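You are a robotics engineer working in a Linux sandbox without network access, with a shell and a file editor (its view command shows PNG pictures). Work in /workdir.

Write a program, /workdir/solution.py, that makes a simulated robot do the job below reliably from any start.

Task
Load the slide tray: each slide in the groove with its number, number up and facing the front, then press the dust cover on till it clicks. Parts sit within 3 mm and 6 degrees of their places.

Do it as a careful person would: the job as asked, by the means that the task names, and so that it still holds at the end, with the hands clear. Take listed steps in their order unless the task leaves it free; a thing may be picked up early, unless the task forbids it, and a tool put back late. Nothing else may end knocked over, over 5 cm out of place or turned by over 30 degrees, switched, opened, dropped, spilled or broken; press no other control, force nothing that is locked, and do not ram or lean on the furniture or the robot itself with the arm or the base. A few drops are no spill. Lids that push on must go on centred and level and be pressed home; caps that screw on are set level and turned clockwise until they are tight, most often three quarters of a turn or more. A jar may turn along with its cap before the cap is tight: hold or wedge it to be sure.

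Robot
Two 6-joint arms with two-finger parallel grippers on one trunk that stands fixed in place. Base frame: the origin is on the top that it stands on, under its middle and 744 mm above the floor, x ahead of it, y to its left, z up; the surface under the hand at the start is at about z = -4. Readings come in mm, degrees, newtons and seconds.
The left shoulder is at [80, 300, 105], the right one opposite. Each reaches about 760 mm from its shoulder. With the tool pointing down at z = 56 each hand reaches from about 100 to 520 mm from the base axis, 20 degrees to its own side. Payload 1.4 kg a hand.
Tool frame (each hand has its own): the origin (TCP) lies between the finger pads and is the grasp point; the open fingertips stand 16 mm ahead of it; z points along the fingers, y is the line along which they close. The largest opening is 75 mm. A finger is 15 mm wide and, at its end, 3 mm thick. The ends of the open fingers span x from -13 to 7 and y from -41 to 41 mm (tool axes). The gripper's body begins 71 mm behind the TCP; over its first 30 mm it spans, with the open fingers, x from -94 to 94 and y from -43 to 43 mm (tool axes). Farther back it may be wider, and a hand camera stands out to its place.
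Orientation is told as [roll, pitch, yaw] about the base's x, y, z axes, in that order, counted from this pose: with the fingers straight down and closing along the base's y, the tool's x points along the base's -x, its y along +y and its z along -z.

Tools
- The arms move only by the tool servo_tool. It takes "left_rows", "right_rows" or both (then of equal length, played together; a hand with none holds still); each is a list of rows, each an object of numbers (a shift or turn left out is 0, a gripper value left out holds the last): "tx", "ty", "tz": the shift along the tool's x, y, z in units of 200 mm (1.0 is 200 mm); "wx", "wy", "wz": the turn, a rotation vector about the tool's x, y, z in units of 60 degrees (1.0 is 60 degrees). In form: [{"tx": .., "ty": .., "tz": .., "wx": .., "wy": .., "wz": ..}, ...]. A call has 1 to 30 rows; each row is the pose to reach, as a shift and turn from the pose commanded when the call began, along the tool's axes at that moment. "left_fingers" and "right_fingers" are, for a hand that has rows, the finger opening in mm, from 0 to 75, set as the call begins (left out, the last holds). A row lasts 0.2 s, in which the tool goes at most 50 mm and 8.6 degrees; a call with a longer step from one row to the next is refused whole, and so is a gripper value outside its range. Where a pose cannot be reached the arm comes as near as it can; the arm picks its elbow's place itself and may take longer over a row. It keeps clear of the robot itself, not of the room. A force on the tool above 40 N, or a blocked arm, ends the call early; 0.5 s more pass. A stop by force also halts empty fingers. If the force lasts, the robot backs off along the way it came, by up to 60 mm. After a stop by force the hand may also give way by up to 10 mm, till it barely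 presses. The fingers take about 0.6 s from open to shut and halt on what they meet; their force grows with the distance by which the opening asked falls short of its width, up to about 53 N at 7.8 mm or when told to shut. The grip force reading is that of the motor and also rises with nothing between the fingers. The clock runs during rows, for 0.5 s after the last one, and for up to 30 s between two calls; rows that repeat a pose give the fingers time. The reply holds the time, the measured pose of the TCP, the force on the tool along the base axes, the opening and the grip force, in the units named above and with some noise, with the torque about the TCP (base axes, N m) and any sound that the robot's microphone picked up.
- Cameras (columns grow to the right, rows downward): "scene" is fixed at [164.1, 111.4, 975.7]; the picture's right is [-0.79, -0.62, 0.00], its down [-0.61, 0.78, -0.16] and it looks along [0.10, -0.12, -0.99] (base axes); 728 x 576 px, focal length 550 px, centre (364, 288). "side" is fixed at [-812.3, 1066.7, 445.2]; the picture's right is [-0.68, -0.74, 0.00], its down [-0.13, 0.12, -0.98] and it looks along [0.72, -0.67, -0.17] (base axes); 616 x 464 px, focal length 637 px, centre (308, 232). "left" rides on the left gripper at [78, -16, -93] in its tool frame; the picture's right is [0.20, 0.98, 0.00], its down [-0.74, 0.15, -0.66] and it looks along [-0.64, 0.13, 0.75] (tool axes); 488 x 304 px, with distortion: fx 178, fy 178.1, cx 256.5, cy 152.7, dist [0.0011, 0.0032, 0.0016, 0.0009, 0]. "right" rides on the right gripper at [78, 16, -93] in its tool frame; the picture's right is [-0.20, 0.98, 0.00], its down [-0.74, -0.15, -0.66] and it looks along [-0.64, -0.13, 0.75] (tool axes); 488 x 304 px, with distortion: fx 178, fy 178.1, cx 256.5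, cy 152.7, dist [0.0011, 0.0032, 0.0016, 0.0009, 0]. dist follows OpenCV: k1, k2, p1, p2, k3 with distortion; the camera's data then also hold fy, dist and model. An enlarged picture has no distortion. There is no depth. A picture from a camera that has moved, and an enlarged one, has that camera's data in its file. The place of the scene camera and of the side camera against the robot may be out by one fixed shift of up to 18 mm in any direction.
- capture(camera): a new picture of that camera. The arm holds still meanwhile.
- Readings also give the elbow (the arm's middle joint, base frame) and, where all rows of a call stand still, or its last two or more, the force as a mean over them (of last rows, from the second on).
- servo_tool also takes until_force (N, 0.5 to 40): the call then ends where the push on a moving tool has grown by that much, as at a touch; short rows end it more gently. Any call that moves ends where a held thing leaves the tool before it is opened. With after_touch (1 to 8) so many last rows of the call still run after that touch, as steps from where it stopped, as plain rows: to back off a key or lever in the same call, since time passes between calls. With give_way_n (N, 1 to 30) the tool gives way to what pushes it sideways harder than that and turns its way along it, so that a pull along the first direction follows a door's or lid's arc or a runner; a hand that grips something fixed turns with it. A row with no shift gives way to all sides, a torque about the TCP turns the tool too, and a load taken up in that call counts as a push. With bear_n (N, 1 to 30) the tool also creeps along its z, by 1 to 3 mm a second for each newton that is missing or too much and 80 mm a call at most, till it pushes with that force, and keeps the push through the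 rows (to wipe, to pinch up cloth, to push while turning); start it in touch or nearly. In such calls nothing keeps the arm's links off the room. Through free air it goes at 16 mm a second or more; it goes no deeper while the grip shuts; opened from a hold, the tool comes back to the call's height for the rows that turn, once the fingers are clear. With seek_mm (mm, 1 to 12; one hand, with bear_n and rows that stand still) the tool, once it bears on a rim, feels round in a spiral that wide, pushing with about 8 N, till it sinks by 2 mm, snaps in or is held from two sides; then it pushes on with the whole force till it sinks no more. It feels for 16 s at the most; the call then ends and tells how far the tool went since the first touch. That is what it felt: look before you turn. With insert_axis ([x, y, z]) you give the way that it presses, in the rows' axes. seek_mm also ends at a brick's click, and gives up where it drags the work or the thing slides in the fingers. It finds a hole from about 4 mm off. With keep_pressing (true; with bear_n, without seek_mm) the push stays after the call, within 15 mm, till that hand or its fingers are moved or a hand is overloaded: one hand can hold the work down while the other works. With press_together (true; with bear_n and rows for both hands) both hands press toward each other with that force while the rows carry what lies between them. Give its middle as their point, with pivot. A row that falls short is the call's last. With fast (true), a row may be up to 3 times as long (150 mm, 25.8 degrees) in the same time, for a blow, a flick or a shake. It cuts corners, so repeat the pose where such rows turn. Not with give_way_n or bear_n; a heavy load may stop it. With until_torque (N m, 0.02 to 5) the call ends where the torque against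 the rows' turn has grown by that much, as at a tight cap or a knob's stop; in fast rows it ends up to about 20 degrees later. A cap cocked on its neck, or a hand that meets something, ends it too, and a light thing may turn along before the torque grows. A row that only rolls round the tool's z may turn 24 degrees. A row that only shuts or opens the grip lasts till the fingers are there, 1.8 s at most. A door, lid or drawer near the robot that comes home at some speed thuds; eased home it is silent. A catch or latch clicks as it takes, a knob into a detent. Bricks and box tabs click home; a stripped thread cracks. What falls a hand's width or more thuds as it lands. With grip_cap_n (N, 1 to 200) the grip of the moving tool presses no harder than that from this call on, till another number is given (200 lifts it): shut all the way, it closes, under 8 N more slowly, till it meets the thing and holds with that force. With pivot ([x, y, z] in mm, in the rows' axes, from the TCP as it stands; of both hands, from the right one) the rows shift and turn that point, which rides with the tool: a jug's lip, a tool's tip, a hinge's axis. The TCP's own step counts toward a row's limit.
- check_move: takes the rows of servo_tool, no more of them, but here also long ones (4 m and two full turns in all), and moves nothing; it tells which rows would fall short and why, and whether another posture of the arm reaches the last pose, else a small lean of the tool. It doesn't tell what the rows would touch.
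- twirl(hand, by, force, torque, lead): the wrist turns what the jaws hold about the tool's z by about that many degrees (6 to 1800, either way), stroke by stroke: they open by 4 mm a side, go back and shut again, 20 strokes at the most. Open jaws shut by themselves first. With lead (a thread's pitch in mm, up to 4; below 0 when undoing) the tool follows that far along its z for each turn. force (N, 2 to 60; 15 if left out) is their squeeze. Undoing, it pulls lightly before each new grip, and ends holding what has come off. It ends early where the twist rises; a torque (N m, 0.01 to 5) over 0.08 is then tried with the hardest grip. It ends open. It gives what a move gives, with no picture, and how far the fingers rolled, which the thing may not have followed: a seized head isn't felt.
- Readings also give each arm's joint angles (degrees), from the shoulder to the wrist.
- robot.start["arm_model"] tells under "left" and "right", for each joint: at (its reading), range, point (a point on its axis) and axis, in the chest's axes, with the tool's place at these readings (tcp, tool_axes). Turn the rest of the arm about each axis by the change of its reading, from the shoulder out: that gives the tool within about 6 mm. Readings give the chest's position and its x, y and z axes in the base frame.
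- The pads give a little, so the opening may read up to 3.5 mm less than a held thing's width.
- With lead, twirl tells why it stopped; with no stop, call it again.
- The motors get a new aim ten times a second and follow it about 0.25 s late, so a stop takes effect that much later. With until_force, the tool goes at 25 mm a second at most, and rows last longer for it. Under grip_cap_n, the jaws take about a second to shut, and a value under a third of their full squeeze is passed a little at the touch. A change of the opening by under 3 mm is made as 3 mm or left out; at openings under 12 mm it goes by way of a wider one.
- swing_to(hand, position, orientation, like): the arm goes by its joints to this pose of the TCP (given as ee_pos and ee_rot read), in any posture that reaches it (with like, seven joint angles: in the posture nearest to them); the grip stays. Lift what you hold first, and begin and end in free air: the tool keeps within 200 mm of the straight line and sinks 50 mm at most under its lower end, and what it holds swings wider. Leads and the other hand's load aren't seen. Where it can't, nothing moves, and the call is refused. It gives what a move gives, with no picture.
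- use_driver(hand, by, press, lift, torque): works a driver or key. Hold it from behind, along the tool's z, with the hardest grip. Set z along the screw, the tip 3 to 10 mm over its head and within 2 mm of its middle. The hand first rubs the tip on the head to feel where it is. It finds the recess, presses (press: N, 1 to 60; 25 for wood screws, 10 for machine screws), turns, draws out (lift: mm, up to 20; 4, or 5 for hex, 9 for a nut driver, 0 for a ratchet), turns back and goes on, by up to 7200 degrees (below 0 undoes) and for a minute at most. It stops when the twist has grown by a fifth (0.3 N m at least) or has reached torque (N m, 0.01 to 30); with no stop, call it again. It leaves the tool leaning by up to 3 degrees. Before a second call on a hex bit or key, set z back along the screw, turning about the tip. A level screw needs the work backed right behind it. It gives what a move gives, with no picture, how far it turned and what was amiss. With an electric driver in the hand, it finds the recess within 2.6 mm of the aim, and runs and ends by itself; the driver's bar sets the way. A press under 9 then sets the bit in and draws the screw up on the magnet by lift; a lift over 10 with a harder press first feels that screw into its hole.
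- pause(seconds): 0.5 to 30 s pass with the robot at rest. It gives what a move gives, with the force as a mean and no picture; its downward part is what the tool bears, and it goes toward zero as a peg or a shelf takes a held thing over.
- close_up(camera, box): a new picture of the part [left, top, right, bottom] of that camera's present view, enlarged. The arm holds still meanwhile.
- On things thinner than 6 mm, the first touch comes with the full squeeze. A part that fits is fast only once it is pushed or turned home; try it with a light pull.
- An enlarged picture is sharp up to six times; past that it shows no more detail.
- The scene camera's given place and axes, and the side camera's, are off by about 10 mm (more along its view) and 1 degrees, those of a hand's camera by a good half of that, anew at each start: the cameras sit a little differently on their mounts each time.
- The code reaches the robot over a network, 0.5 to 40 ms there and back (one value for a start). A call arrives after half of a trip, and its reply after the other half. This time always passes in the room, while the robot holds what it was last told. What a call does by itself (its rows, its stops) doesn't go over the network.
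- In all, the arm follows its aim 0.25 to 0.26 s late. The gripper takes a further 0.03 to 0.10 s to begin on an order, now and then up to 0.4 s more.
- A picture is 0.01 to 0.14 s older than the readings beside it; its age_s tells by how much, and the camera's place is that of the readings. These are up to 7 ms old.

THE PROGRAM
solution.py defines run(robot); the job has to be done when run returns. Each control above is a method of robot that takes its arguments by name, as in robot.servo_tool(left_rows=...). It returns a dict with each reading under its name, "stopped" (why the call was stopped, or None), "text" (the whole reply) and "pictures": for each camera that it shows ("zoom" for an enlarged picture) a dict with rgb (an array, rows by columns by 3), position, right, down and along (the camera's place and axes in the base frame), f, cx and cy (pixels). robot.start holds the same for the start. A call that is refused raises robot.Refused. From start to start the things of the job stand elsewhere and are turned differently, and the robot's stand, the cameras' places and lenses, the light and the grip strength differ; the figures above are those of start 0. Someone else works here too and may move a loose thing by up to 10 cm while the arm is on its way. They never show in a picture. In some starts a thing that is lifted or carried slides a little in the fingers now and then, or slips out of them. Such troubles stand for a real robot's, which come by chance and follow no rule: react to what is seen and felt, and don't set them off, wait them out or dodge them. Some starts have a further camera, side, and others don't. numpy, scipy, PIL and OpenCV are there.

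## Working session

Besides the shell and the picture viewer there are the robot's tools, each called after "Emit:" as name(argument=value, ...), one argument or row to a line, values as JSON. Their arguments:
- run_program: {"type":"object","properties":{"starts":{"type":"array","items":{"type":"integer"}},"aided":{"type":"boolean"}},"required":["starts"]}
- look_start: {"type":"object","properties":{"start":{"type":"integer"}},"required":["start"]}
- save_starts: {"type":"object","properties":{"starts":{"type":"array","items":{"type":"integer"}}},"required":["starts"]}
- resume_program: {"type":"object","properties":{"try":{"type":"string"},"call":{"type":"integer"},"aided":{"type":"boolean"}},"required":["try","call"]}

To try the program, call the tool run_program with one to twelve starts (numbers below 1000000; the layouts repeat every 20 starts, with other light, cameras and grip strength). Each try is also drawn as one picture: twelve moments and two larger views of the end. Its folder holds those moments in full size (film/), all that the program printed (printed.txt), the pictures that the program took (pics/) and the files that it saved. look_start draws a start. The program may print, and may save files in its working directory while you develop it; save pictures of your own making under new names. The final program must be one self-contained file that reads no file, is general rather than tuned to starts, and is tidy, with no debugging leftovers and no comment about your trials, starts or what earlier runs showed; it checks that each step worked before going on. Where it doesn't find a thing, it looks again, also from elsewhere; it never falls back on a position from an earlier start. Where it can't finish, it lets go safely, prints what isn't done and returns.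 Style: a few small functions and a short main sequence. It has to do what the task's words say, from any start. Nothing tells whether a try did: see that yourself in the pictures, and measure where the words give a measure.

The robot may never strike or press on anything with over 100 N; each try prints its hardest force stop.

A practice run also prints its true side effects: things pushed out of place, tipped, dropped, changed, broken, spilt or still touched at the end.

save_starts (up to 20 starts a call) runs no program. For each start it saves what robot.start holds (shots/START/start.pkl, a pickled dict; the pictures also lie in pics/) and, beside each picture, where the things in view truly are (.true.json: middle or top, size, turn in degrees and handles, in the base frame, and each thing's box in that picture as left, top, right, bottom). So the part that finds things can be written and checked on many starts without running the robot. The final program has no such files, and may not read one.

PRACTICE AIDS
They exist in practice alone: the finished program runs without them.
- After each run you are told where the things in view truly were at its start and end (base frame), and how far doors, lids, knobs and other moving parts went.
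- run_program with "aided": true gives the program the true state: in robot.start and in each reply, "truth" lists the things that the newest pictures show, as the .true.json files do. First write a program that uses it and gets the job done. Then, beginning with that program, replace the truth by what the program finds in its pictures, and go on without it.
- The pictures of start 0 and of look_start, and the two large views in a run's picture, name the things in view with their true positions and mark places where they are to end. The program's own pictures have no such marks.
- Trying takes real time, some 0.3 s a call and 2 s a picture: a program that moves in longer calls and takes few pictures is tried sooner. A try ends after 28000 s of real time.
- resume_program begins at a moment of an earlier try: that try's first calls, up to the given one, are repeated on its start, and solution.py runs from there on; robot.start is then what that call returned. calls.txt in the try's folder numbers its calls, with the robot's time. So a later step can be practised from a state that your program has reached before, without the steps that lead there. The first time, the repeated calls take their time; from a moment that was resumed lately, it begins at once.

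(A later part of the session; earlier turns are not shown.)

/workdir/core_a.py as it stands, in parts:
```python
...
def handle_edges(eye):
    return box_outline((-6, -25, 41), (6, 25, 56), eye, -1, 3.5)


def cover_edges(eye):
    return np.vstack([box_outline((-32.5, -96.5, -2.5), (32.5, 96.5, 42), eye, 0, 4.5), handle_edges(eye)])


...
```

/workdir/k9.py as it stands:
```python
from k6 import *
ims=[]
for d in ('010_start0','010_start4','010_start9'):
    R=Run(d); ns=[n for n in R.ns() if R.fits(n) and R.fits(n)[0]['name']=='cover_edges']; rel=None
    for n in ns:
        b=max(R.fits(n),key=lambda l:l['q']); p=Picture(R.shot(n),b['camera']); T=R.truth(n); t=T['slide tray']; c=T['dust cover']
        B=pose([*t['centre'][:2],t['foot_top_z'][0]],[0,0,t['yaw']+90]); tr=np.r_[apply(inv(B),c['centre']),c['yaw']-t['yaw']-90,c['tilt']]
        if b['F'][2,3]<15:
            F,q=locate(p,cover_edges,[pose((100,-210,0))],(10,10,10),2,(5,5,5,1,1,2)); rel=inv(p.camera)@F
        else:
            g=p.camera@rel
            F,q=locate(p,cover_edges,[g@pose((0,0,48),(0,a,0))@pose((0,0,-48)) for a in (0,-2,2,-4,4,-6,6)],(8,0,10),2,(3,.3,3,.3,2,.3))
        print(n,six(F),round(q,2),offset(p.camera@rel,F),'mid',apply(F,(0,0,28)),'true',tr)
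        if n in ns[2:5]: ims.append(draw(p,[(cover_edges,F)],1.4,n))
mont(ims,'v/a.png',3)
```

View /workdir/v/a.png

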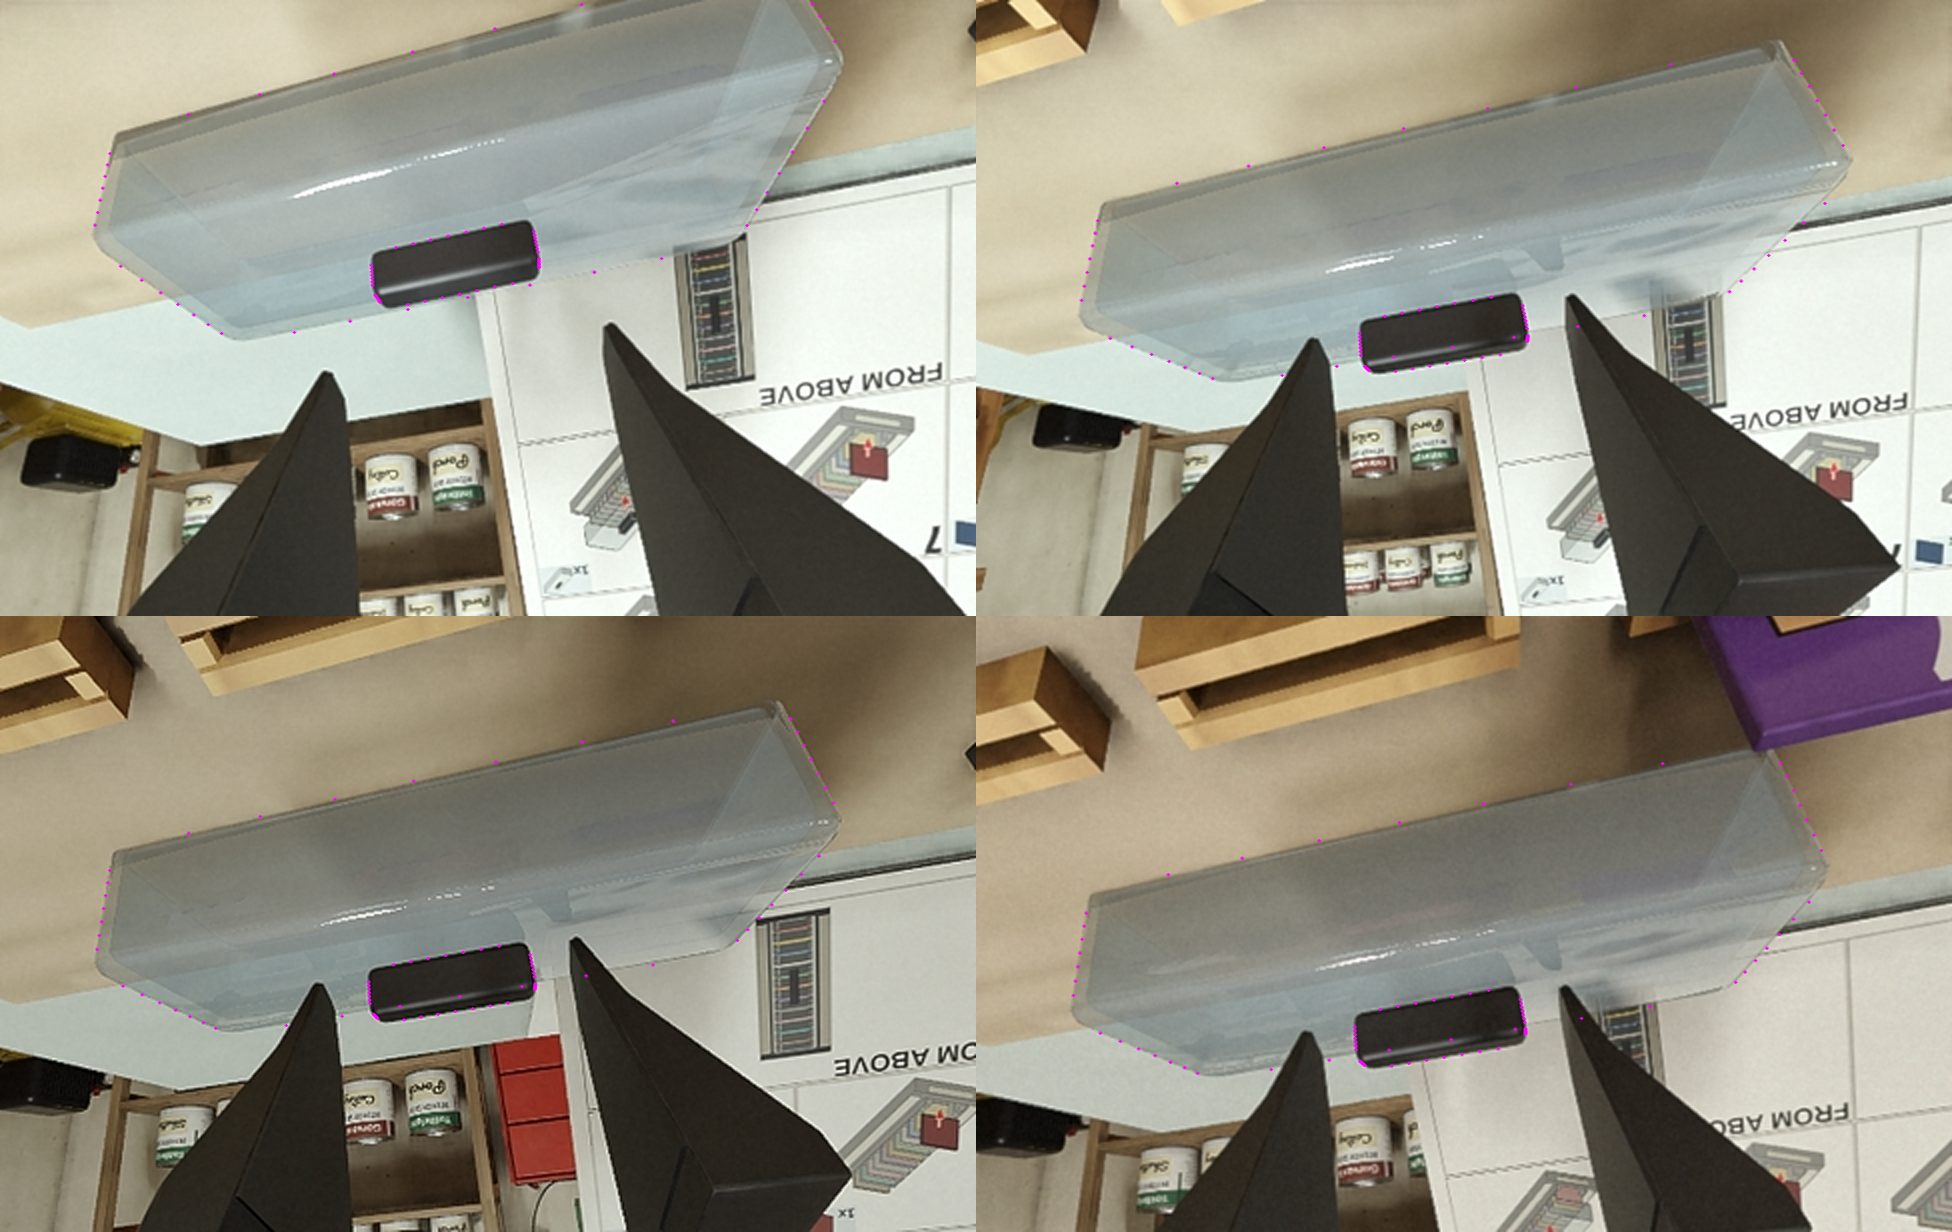

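```bash
cd /workdir && sed -i 's/box_outline((-6, -25, 41), (6, 25, 56), eye, -1, 3.5)/box_outline((-6, -25, 40), (6, 25, 56), eye, -1, 3.1)/; s/box_outline((-32.5, -96.5, -2.5), (32.5, 96.5, 42), eye, 0, 4.5)/box_outline((-32.5, -96.5, -2.1), (32.5, 96.5, 41), eye, 0, 3.5)/' core_a.py && sed -i 's/\[g@pose((0,0,48),(0,a,0))@pose((0,0,-48)) for a in (0,-2,2,-4,4,-6,6)\],(8,0,10),2,(3,.3,3,.3,2,.3)/[g],(4,1,10),2,(1,1,2,.1,.2,.1)/' k9.py && python3 k9.py
```

```text
204 [  98.9 -211.8   -0.7   -0.4    0.     0.2] 0.98 [ 0. -0. -0. -0. -0. -0.] mid [  98.9 -211.6   27.3] true [  97.1 -210.4   28.    -1.     0. ]
206 [  97.9 -212.3   -0.4   -0.7    0.6    0.3] 0.91 [ 0.  0. -0. -0. -0.  0.] mid [  98.2 -211.9   27.6] true [  97.1 -210.4   28.    -1.     0. ]
208 [  98.1 -211.1   -0.2   -0.5    0.3    0.1] 0.94 [-0. -0.  0. -0.  0. -0.] mid [  98.3 -210.9   27.7] true [  97.1 -210.4   28.    -1.     0. ]
214 [ 0.6 -0.8 63.4 -0.2  0.6 90. ] 0.9 [ 0.2 -0.7 -0.2 -0.2  0.1 -0. ] mid [ 0.5 -0.5 91.4] true [-0.1 -1.  91.  89.   0. ]
216 [-2.8  0.1 65.6 -1.4  1.3 89. ] 0.91 [ 0.2 -0.7 -0.2 -0.2  0.1 -0. ] mid [-3.5  0.7 93.6] true [-4.   0.2 93.  88.   2. ]
218 [ 3.4 -0.6 48.1 -2.1  7.7 87.7] 0.81 [ 0.4 -0.7 -0.2 -0.3 -0.1 -0.1] mid [ 2.5  3.2 75.8] true [ 4.2  3.8 74.  88.   7. ]
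220 [ 1.4  2.8 45.8 -0.2 13.5 89.4] 0.78 [ 0.4 -0.5 -0.3 -0.2 -0.  -0.1] mid [ 1.3  9.4 73. ] true [ 2.5  9.9 72.  89.  13. ]
222 [ 1.1  3.7 44.3  0.8 10.  89.4] 0.76 [-1.6 -0.   0.4  0.1  0.3  0. ] mid [ 1.5  8.5 71.9] true [ 2.5  8.9 70.  89.  12. ]
224 [ 0.1  3.7 42.8  1.2 11.7 89.4] 0.76 [-1.7  0.3  0.5  0.2  0.4 -0.1] mid [ 0.7  9.3 70.2] true [ 2.5  9.9 69.  90.  14. ]
226 [ 1.9  3.5 43.2  0.8  8.1 89.6] 0.64 [-4.1 -0.4  1.7  0.1  0.2  0. ] mid [ 2.4  7.4 70.9] true [ 2.5  8.9 68.  90.  13. ]
228 [ 1.8  6.1 40.7 -1.7  5.8 89.5] 0.62 [-2.6 -0.5  1.7 -0.   0.2 -0. ] mid [ 1.   9.  68.6] true [ 3.4  7.8 69.  90.  12. ]
237 [ 3.6  5.7 34.8 -1.6  4.2 88.9] 0.59 [-2.8 -0.3  1.4  0.2  0.2 -0.1] mid [ 2.8  7.8 62.7] true [ 5.4  7.7 70.  89.  10. ]
187 [  96.9 -215.1    1.1   -0.5   -0.1   -0.2] 0.99 [-0.  0.  0. -0.  0. -0.] mid [  96.9 -214.8   29.1] true [ 100.1 -210.    28.     0.     0. ]
189 [  97.2 -215.8    1.5   -0.7    0.1   -0.3] 0.95 [ 0.  0. -0. -0. -0.  0.] mid [  97.2 -215.4   29.5] true [ 100.1 -210.    28.     0.     0. ]
191 [  97.4 -215.     1.8   -0.6   -0.    -0.3] 0.96 [ 0.  0.  0. -0.  0.  0.] mid [  97.3 -214.7   29.8] true [ 100.1 -210.    28.     0.     0. ]
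197 [-1.4  3.3 63.7 -0.1  0.3 89.5] 0.88 [ 0.2 -1.1 -0.  -0.  -0.2 -0. ] mid [-1.5  3.4 91.7] true [-0.2  3.  92.  90.   1. ]
199 [ 4.5  2.2 64.2  0.7  2.5 91.8] 0.88 [ 0.3 -1.2 -0.1  0.1 -0.1  0.1] mid [ 4.8  3.4 92.1] true [ 5.8  3.3 92.  93.   2. ]
201 [ 1.3  1.  36.9  0.8  2.2 94.1] 0.9 [ 0.4 -1.2 -0.1 -0.1 -0.1  0. ] mid [ 1.6  2.1 64.8] true [ 2.   1.1 64.  94.   2. ]
203 [ 2.1  0.  37.3  2.4  2.  93.5] 0.86 [ 0.4 -1.2 -0.1 -0.  -0.1 -0. ] mid [ 3.2  1.1 65.2] true [ 4.   0.1 64.  93.   3. ]
205 [ 7.8  0.6 37.3  2.   6.7 93.6] 0.9 [ 0.5 -1.1 -0.2 -0.1 -0.1 -0. ] mid [ 8.6  3.9 65. ] true [ 8.9  3.3 64.  94.   7. ]
207 [ 4.4  0.2 36.6  2.5  2.4 93.6] 0.88 [ 0.4 -1.2 -0.1 -0.1 -0.1 -0. ] mid [ 5.5  1.4 64.6] true [ 6.   1.2 64.  94.   3. ]
209 [ 6.1  1.1 38.5  2.7  3.3 94.5] 0.87 [ 0.4 -1.2 -0.2 -0.  -0.   0. ] mid [ 7.3  2.8 66.4] true [ 7.9  2.3 66.  94.   4. ]
211 [ 5.4  1.3 32.9  1.8  5.7 94.1] 0.9 [ 0.5 -1.2 -0.3 -0.  -0.  -0. ] mid [ 6.1  4.2 60.7] true [ 5.9  3.2 60.  94.   5. ]
220 [ 5.2  1.1 32.5  1.1  4.5 93.6] 0.9 [ 0.5 -1.2 -0.2 -0.1 -0.1 -0. ] mid [ 5.7  3.3 60.4] true [ 5.9  2.2 60.  94.   4. ]
198 [ 102.8 -213.4   -0.8   -0.7   -0.     0.3] 0.98 [ 0. -0.  0. -0. -0. -0.] mid [ 102.8 -213.    27.2] true [  99.6 -209.1   28.     0.     0. ]
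200 [ 102.2 -212.3    0.3   -0.9    0.     0.1] 0.97 [ 0.  0.  0.  0. -0.  0.] mid [ 102.2 -211.9   28.3] true [  99.6 -209.1   28.     0.     0. ]
202 [ 102.4 -211.5    0.4   -0.7    0.     0.1] 0.95 [-0.  0. -0.  0.  0. -0.] mid [ 102.4 -211.1   28.4] true [  99.6 -209.1   28.     0.     0. ]
208 [-1.  -0.5 65.7  0.   0.6 89.8] 0.88 [ 0.4 -1.5 -0.2 -0.1  0.2  0. ] mid [-0.9 -0.2 93.7] true [ 0. -0. 92. 90.  0.]
210 [ 4.9  3.5 60.2 -1.3  4.6 89.6] 0.77 [ 0.3 -1.7 -0.1 -0.1  0.   0.1] mid [ 4.3  5.7 88.1] true [ 4.5  5.4 86.  90.   4. ]
212 [ 1.   1.2 34.9 -0.3  9.1 89.7] 0.67 [ 2.3 -0.1 -1.3 -0.1  0.   0.1] mid [ 0.9  5.6 62.5] true [ 2.6  4.2 63.  90.   8. ]
214 [-3.9 -0.1 33.5 -0.9  6.2 88.6] 0.78 [ 0.6 -1.5 -0.2 -0.1  0.1 -0.1] mid [-4.3  3.  61.4] true [-3.3  2.7 60.  89.   6. ]
216 [-2.9 -0.3 35.7 -1.5  0.7 86.5] 0.89 [ 0.6 -1.6 -0.2 -0.1  0.1 -0.1] mid [-3.6  0.1 63.7] true [-2.9 -1.3 63.  87.   1. ]
218 [ 1.6  0.  38.1 -0.5 -1.1 88. ] 0.84 [ 0.5 -1.6 -0.2 -0.1  0.1 -0. ] mid [ 1.3 -0.5 66. ] true [ 2.2 -1.8 65.  88.   2. ]
220 [ 6.  -2.9 42.4  0.6  0.2 91.1] 0.83 [ 0.4 -1.7 -0.1 -0.1  0.1  0. ] mid [ 6.3 -2.8 70.4] true [ 6.2 -2.5 69.  91.   1. ]
222 [ 7.  -2.  31.8  0.7  0.5 91.6] 0.82 [ 0.4 -1.8 -0.2 -0.1  0.1  0. ] mid [ 7.4 -1.8 59.8] true [ 7.1 -1.4 58.  92.   1. ]
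231 [ 7.9 -1.6 31.   0.8 -1.  91.3] 0.82 [ 0.1 -1.7 -0.1  0.   0.2  0. ] mid [ 8.3 -2.1 59. ] true [ 8.2 -2.3 58.  92.   2. ]
```

```bash
cd /workdir && ls && cat core_a.py
```

```text
c1.py
c2.py
core_a.py
core_a_old.py
core_b.py
core_b_old.py
core_c.py
dv.py
ik.py
k1.py
k10.py
k2.py
k3.py
k4.pkl
k4.py
k5.py
k6.py
k7.py
k8.py
k9.py
lib0.py
m1.py
m2.py
m3.py
m4.py
m5.py
mk.sh
mont.py
pics
runs
sh.py
shots
show.py
solution.py
start0
t1.py
t2.py
tail.py
v
x.py
import itertools
from contextlib import suppress

import cv2
import numpy as np
from numpy.linalg import inv, norm
from scipy.ndimage import maximum_filter
from scipy.optimize import least_squares
from scipy.spatial.transform import Rotation

# The kit (mm).
GROOVES = {number: 16.0 * (number - 6) for number in range(1, 12)}
DECK_Z, RAIL_Z, FLOOR_Z = 23.0, 31.0, 5.0
STRIP_Y, STRIP_SIZE = 40.0, (188.0, 14.5)
SLIDE_SIZE = (3.0, 50.0, 50.0)
LABEL_SCALE = 3


class Trouble(Exception):
    """A step did not work."""


# ---------------------------------------------------------------- geometry

def pose(xyz=(0, 0, 0), rpy=(0, 0, 0)):
    matrix = np.eye(4)
    matrix[:3, :3] = Rotation.from_euler("xyz", rpy, degrees=True).as_matrix()
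    matrix[:3, 3] = xyz
    return matrix


def apply(frame, points):
    return np.asarray(points, float) @ frame[:3, :3].T + frame[:3, 3]


def turn_of(frame):
    return Rotation.from_matrix(frame[:3, :3]).as_rotvec(degrees=True)


def offset(frame, other):
    """The shift and the turn that lead from one pose to another, in the first one's axes."""
    way = inv(frame) @ other
    return np.r_[way[:3, 3], turn_of(way)]


def grid(reach, step):
    """Shifts up to `reach` along x, y and z, shaped (nx, ny, nz, 3)."""
    axes = [np.arange(-round(r / step), round(r / step) + 1) * step for r in reach]
    return np.stack(np.meshgrid(*axes, indexing="ij"), -1)


def chain(corners, shade=0, bulge=0.0):
    """Edges through corners that run anticlockwise round a patch, as the camera sees it."""
    return np.array([[*a, *b, shade, bulge] for a, b in zip(corners, corners[1:])], float)


def box_outline(low, high, eye, shade=0, bulge=0.0):
    """The silhouette, seen from `eye`, of a box whose edges are rounded by `bulge`."""
    ends = np.array([np.add(low, bulge), np.subtract(high, bulge)])
    edges = set()
    for axis, end in itertools.product(range(3), (0, 1)):
        if (eye[axis] - ends[end, axis]) * (end - 0.5) > 0:
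            ring = [(end, 0, 0), (end, 1, 0), (end, 1, 1), (end, 0, 1), (end, 0, 0)]
            ring = [tuple(ends[np.roll(c, axis), range(3)]) for c in ring[::2 * end - 1]]
            edges |= set(zip(ring, ring[1:]))
    return np.array([[*a, *b, shade, bulge] for a, b in edges if (b, a) not in edges])


def strip_edges(eye):
    x, y = np.divide(STRIP_SIZE, 2)
    ring = np.array([(-x, -y, 0), (x, -y, 0), (x, y, 0), (-x, y, 0), (-x, -y, 0)])
    return np.vstack([chain(ring + (0, side, DECK_Z), 1) for side in (STRIP_Y, -STRIP_Y)])


def slide_edges(eye, above=0.0):
    """A slide's outline and both sides of the black line round its picture."""
    edges = [box_outline((-1.5, -25, above), (1.5, 25, 50), eye, bulge=0.5)]
    for out, shade in ((-0.15, 1), (0.6, -1)):
        y, low, high = 18 + out, max(above, 11 - out), 34 + out
        edges.append(chain([(-1.5, -y, low), (-1.5, -y, high), (-1.5, y, high), (-1.5, y, low), (-1.5, -y, low)], shade))
    edges = np.vstack(edges)
    edges = edges[norm(edges[:, :3] - edges[:, 3:6], axis=1) > 5]
    return edges[edges[:, [2, 5]].max(1) > above + 1] if above else edges


def standing_edges(eye):
    return slide_edges(eye, above=16.0)


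def handle_edges(eye):
    return box_outline((-6, -25, 40), (6, 25, 56), eye, -1, 3.1)


def cover_edges(eye):
    return np.vstack([box_outline((-32.5, -96.5, -2.1), (32.5, 96.5, 41), eye, 0, 3.5), handle_edges(eye)])


FINGER = np.array([[(-5.2, 2.5, 2), (-6.3, 4.5, 16)], [(24, 0, 22), (10, 0, 4)], [(-5, 0.8, 0), (-5, 2, 0)]])


def finger_edges(gap):
    left = FINGER + (0, gap / 2, 0)
    right = left * (1, -1, 1)
    return np.vstack([chain(line, -1) for line in [*left[:, ::-1], *right]])


# ---------------------------------------------------------------- vision

def camera_pose(shot):
    matrix = pose(shot["position"])
    axes = np.column_stack([shot["right"], shot["down"], shot["along"]])
    matrix[:3, :3] = Rotation.from_matrix(axes).as_matrix()
    return matrix


def sample(image, pixels, how=cv2.INTER_CUBIC):
    """The image's values at pixels given as complex numbers, column + i row."""
    return cv2.remap(image, np.float32(pixels.real), np.float32(pixels.imag), how)


class Picture:
    """A picture and the pose of its camera in the tray's frame."""

    def __init__(self, shot, camera):
        self.shot, self.camera = shot, camera
        self.grey = np.float32(shot["rgb"]).mean(2)
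        smooth = cv2.GaussianBlur(np.float32(shot["rgb"]), (0, 0), 0.7)
        self.slopes = [cv2.Sobel(smooth, -1, *order, scale=1 / 8) for order in ((1, 0), (0, 1))]

    def pixels(self, frame, points):
        x, y, z = np.moveaxis(apply(inv(self.camera) @ frame, points), -1, 0)
        centre = complex(self.shot["cx"] - 0.5, self.shot["cy"] - 0.5)
        return centre + self.shot["f"] * (x + 1j * y) / np.maximum(z, 1)

    def eye(self, frame):
        return (inv(frame) @ self.camera)[:3, 3]

    def scale(self, frame, points=(0, 0, 0)):
        """Pixels per mm."""
        return self.shot["f"] / np.maximum(apply(inv(self.camera) @ frame, points)[..., 2], 1)

    def shows(self, pixels):
        rows, columns = self.grey.shape
        return (abs(pixels.real - columns / 2) < columns / 2 - 2) & (abs(pixels.imag - rows / 2) < rows / 2 - 2)

    def trace(self, frame, edges, count, shifts=0.0):
        """Points along the edges, their pixels, and the inward normals there."""
        along = (np.arange(count)[:, None] + 1) / (count + 1)
        span = edges[:, None, 3:6] - edges[:, None, :3]
        points = (edges[:, None, :3] + along * span).reshape(-1, 3) + shifts
        pixels = self.pixels(frame, points)
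        ahead = self.pixels(frame, points + 0.01 * np.repeat(span[:, 0], count, 0)) - pixels
        normals = -1j * ahead / (abs(ahead) + 1e-12)
        return points, pixels - normals * np.repeat(edges[:, 7], count) * self.scale(frame, points), normals


def solve_pose(picture, frame, guess, slack, points, pixels, normals, noise):
    """The pose near `guess` that brings the points onto the pixels, along the normals."""
    def misses(change):
        moved = frame @ pose(change[:3], change[3:])
        miss = ((picture.pixels(moved, points) - pixels) / normals).real / noise
        return np.r_[np.sign(miss) * np.sqrt(np.log1p(miss ** 2)), offset(guess, moved) / slack]

    change = least_squares(misses, np.zeros(6), method="lm", xtol=1e-4, ftol=1e-4).x
    return frame @ pose(change[:3], change[3:]), abs(misses(change)[:-6]) < 1.3


def edge_field(picture, blur):
    """At each pixel: which way an edge lies there, and toward which side it gets lighter."""
    across, down = (cv2.GaussianBlur(slope, (0, 0), blur) * np.hypot(blur, 1) for slope in picture.slopes)
    slope = across + 1j * down
    power = (abs(slope) ** 2).sum(2) + 100
    lie, lighter = (slope ** 2).sum(2) / power, slope.sum(2) / np.sqrt(3 * power)
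    return np.float32(np.dstack([lie.real, lie.imag, lighter.real, lighter.imag]))


def edge_scores(picture, field, model, frame, shifts):
    """How well the model's edges lie along the picture's, for each shift of it."""
    edges, scores = model(picture.eye(frame)), []
    shade = np.repeat(edges[:, 6], 5)
    for layer in shifts.reshape(len(shifts), -1, 1, 3):
        _, pixels, normals = picture.trace(frame, edges, 5, layer)
        lie, lighter = np.moveaxis(sample(field, pixels, cv2.INTER_LINEAR).view(np.complex64), -1, 0)
        scores.append((lie / normals ** 2 + shade * lighter / normals).real.mean(1))
    return np.reshape(scores, shifts.shape[:3])


def search(picture, model, frames, reach, step, count=1):
    """The likeliest poses of the model within `reach` of any of the frames."""
    shifts, found = grid(reach, step), []
    field = edge_field(picture, 0.4 * step * picture.scale(frames[0]))
    for frame in frames:
        scores = edge_scores(picture, field, model, frame, shifts @ frames[0][:3, :3].T @ frame[:3, :3])
        peaks = scores == maximum_filter(scores, 5)
        found += [(score, shift, frame) for score, shift in zip(scores[peaks], shifts[peaks])]
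    found.sort(key=lambda entry: -entry[0])
    return [pose(frames[0][:3, :3] @ shift) @ frame for _, shift, frame in found[:count]]


def fit_edges(picture, model, guess, slack, reach=1.5):
    """Snap the model onto the picture's edges. Gives its pose and the share of edge found."""
    frame, count = guess, 12
    for reach in np.geomspace(reach, 0.7, 3):
        edges = model(picture.eye(frame))
        shade = np.repeat(edges[:, 6], count)
        points, pixels, normals = picture.trace(frame, edges, count)
        scale = picture.scale(frame, points)
        steps = np.linspace(-1, 1, 61)
        offsets = np.outer(np.maximum(reach * scale, 1.5), steps)
        probes = pixels[:, None] + normals[:, None] * offsets
        slope = sum(sample(s, probes) * n[:, None, None] for s, n in zip(picture.slopes, (normals.real, normals.imag)))
        strength = norm(slope, axis=2) * (shade[:, None] * slope.sum(2) >= 0)
        best = (strength * (1 - 0.5 * steps ** 2)).argmax(1)
        each = np.arange(len(best))
        seen = (strength[each, best] > 5) & (abs(steps[best]) < 1) & picture.shows(pixels)
        targets = picture.pixels(frame, points) + normals * offsets[each, best]
        noise = reach * max(0.7, picture.scale(frame) / 4)
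        frame, fits = solve_pose(picture, frame, guess, slack, points[seen], targets[seen], normals[seen], noise)
    return frame, fits.sum() / len(points)


def locate(picture, model, frames, reach, step, slack, count=4):
    """The best fit of the model within `reach` of the frames, and the share of edge found."""
    guesses = search(picture, model, frames, reach, step, count)
    guess, = search(picture, model, guesses, np.minimum(reach, 2 * step), step / 3)
    return fit_edges(picture, model, guess, slack, 0.7 * step)


def deck_patch(picture, frame, x, y, half):
    """The tray's deck round (x, y), as seen from straight above."""
    points = grid((half, half, 0), 1 / LABEL_SCALE)[:, :, 0] + (x, y, DECK_Z)
    return sample(picture.grey, picture.pixels(frame, points))


def sight_tray(picture, labels, reach, shift=(0, 0, 0)):
    """The camera's pose by the numbers on the tray, and the places of those that agree on it."""
    guess = frame = pose(shift)
    for reach in (reach, 6, 2):
        points, found = [], []
        for (x, y), label in labels.items():
            match = cv2.matchTemplate(deck_patch(picture, frame, x, y, 8 + reach), label, cv2.TM_CCOEFF_NORMED)
            _, best, _, at = cv2.minMaxLoc(cv2.resize(match, None, fx=5, fy=5, interpolation=cv2.INTER_CUBIC))
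            dy, dx = (np.array(at) - 2) / (5 * LABEL_SCALE) - reach
            pixel = picture.pixels(frame, (x + dx, y + dy, DECK_Z))
            if best > 0.65 and picture.shows(pixel):
                points += [(x, y, DECK_Z)] * 2
                found += [pixel] * 2
        if len(points) < 8:
            return picture.camera, []
        normals, slack = np.resize([1, 1j], len(points)), (15, 15, 15, 3, 3, 3)
        frame, fits = solve_pose(picture, frame, guess, slack, points, np.array(found), normals, 0.2 * reach)
    return inv(frame) @ picture.camera, np.array(points[::2])[fits.reshape(-1, 2).all(1)]


def glyph(patch):
    """The ink on a plain patch, centred and brought to one size."""
    low, middle, high = np.percentile(patch, (4, 50, 96))
    ink = cv2.morphologyEx(patch if high - middle > middle - low else -patch, cv2.MORPH_TOPHAT, np.ones((23, 23)))
    ink = np.clip(2.3 * ink / (np.percentile(ink, 98) + 1) - 0.9, 0, 1) + 1e-6
    cells = np.indices(ink.shape).reshape(2, -1)
    middle = np.average(cells, 1, ink.ravel())
    spread = np.sqrt(np.average((cells.T - middle) ** 2, 0, ink.ravel()))
    rows, columns = middle[:, None] + np.outer(spread, np.linspace(-2.3, 2.3, 24))
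    shape = cv2.GaussianBlur(sample(ink, columns + 1j * rows[:, None]), (0, 0), 1.2)
    return (shape - shape.mean()).ravel() / norm(shape - shape.mean())


def read_number(picture, slide, labels):
    """Which of the tray's numbers the slide bears, and how alike they look."""
    points = grid((0, 12, 6), 1 / LABEL_SCALE)[0] + (-1.5, 0, 41.5)
    seen = glyph(sample(picture.grey, picture.pixels(slide, points).T))
    likeness = {n: seen @ glyph(labels[x, STRIP_Y][3:-3, 5:-5]) for n, x in GROOVES.items()}
    number = max(likeness, key=likeness.get)
    dbg('read', number, *sorted(likeness.values())[-2:])
    return number, likeness[number]


def close_up(robot, name, wide, frame, low, high):
    """An enlarged shot of the box from `low` to `high` in `frame`."""
    pixels = wide.pixels(frame, list(itertools.product(*zip(low, high))))
    corners, size = np.array([pixels.real, pixels.imag]), np.array(wide.grey.shape[::-1])
    first = np.clip(corners.min(1), 0, size - 60)
    last = np.clip(corners.max(1), first + 60, size)
    return robot.close_up(camera=name, box=[int(v) for v in (*first, *last)])["pictures"]["zoom"]


def find_tray(robot):
    """The tray's pose in the base frame, and its printed numbers."""
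    shot = robot.capture(camera="scene")["pictures"]["scene"]
    wide = Picture(shot, camera_pose(shot))
    frames = [pose((350, 0, 0), (0, 0, yaw)) for yaw in sorted(range(-30, 31, 3), key=abs)]
    tray, share = locate(wide, strip_edges, frames, (160, 240, 0), 4, (10, 10, 20, 1, 1, 5))
    near = Picture(close_up(robot, "scene", wide, tray, (-105, -55, DECK_Z), (105, 55, DECK_Z)), wide.camera)
    tray, share = fit_edges(near, strip_edges, tray, (10, 10, 20, 1, 1, 5), 3)
    dbg('tray', tray, share)
    if share < 0.8:
        raise Trouble("the tray was not found")
    labels = {(x, y): deck_patch(near, tray, x, y, 8) for x in GROOVES.values() for y in (STRIP_Y, -STRIP_Y)}
    return pose((*tray[:2, 3], 0), (0, 0, turn_of(tray)[2])), labels
```

```bash
cd /workdir && cat core_b.py
```

```text
# ---------------------------------------------------------------- arms

LEAN = -30.0
TIPS_FROM_TCP = pose((-2, 0, -15))
TOOL_FROM_TIPS = inv(TIPS_FROM_TCP) @ pose(rpy=(0, 180, 0))


def leaning(x, y, z, lean=LEAN):
    return pose((x, y, z), (0, lean, 0))


class Linkage:
    """An arm's joints, from the base to the fingertips."""

    def __init__(self, model, chest):
        real = np.any(model["axis"], 1)
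        self.axes, self.points, self.home, self.limits = (
            np.array(model[key])[real] for key in ("axis", "point", "at", "range"))
        self.chest, self.tool = pose(chest), pose(model["tcp"])
        self.tool[:3, :3] = Rotation.from_matrix(np.transpose(model["tool_axes"])).as_matrix()

    def tips(self, angles):
        frame, joint = self.chest, np.eye(4)
        for axis, point, angle in zip(self.axes, self.points, np.radians(angles - self.home)):
            joint[:3, :3] = cv2.Rodrigues(axis * angle)[0]
            joint[:3, 3] = point - joint[:3, :3] @ point
            frame = frame @ joint
        return frame @ self.tool @ inv(TOOL_FROM_TIPS)

    def angles(self, tips):
        return least_squares(lambda angles: offset(tips, self.tips(angles)) * (1, 1, 1, 3, 3, 3), self.home, method="lm").x


class Hand:
    """One arm, steered by the pose of its fingertips in the tray's frame."""

    def __init__(self, robot, side, tray, labels):
        self.robot, self.side, self.labels = robot, side, labels
        self.sign = 1 if side == "left" else -1
        self.arm = Linkage(robot.start["arm_model"][side], robot.start["chest position"])
        self.reply = robot.start
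        self.aim = self.reading()
        self.lens = robot.capture(camera=side)["pictures"][side]
        self.told_mount = self.mount = inv(self.aim) @ camera_pose(self.lens)
        self.base, self.joint_errors = inv(tray), np.zeros(6)

    def reading(self):
        return pose(self.reply[self.side + "_ee_pos"], self.reply[self.side + "_ee_rot"]) @ TIPS_FROM_TCP

    def true(self, read):
        return self.base @ self.arm.tips(self.arm.angles(read) + self.joint_errors)

    def angles(self, tips):
        return self.arm.angles(inv(self.base) @ tips) - self.joint_errors

    def tips(self):
        return self.true(self.reading())

    def gap(self):
        return self.reply[self.side + "_finger_gap"]

    def play(self, poses, fingers=None, **options):
        steps = [offset(self.aim @ TOOL_FROM_TIPS, p @ TOOL_FROM_TIPS) / (200, 200, 200, 60, 60, 60) for p in poses]
        options[self.side + "_rows"] = [dict(zip(("tx", "ty", "tz", "wx", "wy", "wz"), s.tolist())) for s in steps]
        if fingers is not None:
            options[self.side + "_fingers"] = fingers
        self.reply = self.robot.servo_tool(**options)
        arrived = not self.reply["stopped"]
        self.aim = poses[-1] if arrived else self.reading()
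        return arrived

    def try_move(self, tips, step=35.0, settle=0.0, **options):
        """Go straight to a pose. To settle is to end in fading circles, which work the joints' friction off."""
        goal = self.arm.tips(self.angles(tips))
        way = offset(self.aim, goal)
        count = int(max(norm(way[:3]) / step, norm(way[3:]) / 7)) + 1
        parts = np.outer(np.linspace(0, 1, count + 1)[1:], way)
        turns = Rotation.from_rotvec(parts[:, 3:], degrees=True).as_euler("xyz", degrees=True)
        poses = [self.aim @ pose(part[:3], turn) for part, turn in zip(parts, turns)]
        if settle:
            poses += [pose((c.real, c.imag, 0)) @ goal for c in np.linspace(settle, 0, 12) * 1j ** np.arange(12)]
        poses.append(goal)
        arrived = all(self.play(poses[i:i + 30], **options) for i in range(0, len(poses), 30))
        if settle:
            self.aim = self.reading()
        return arrived

    def move(self, tips, **options):
        if not self.try_move(tips, **options):
            raise Trouble(self.reply["stopped"])

    def shift(self, xyz, **options):
        self.move(pose(xyz) @ self.true(self.aim), **options)

    def fingers(self, gap, **options):
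        self.play([self.aim] * 5, gap, **options)

    def rest(self):
        self.move(self.base @ leaning(280, 330 * self.sign, 150))

    def look(self, frame, low, high):
        wide = Picture(self.lens, self.tips() @ self.mount)
        shot = close_up(self.robot, self.side, wide, frame, low, high)
        return Picture(shot, self.true(camera_pose(shot) @ inv(self.told_mount)) @ self.mount)

    def take_bearings(self, picture, doubt=0):
        """Correct the picture's camera, and the arm's readings, by the tray's numbers. Gives those seen."""
        camera, seen = picture.camera, []
        for shift in sorted(grid((doubt, doubt, 0), 25).reshape(-1, 3), key=norm):
            camera, seen = max((camera, seen), sight_tray(picture, self.labels, 20, shift), key=lambda s: len(s[1]))
            if len(seen) > 14:
                break
        dbg('bearings', offset(picture.camera @ inv(self.mount), camera @ inv(self.mount)), len(seen))
        if len(seen) < 5:
            raise Trouble("the tray's numbers don't show")
        self.base, picture.camera = camera @ inv(picture.camera) @ self.base, camera
        return seen

    def learn_errors(self, level, sightings):
        """Fit the errors of the joints' readings to sightings of the tray: (angles, camera, points seen)."""
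        def misses(change):
            found = [change / (.7, .7, .7, 2, 2, 2, 50, 50, 50, .3, .3, 3)]
            for angles, camera, points in sightings:
                expected = pose(change[6:9], change[9:]) @ level @ self.arm.tips(angles + change[:6]) @ self.mount
                miss = apply(inv(expected), points) - apply(inv(camera), points)
                found.append((miss - 0.75 * miss.mean(0)).ravel() / (0.3 * np.sqrt(len(points))))
            return np.concatenate(found)

        change = least_squares(misses, np.zeros(12), method="lm").x
        dbg('errors', change, norm(misses(change)))
        self.joint_errors, self.base = change[:6], pose(change[6:9], change[9:]) @ level
```

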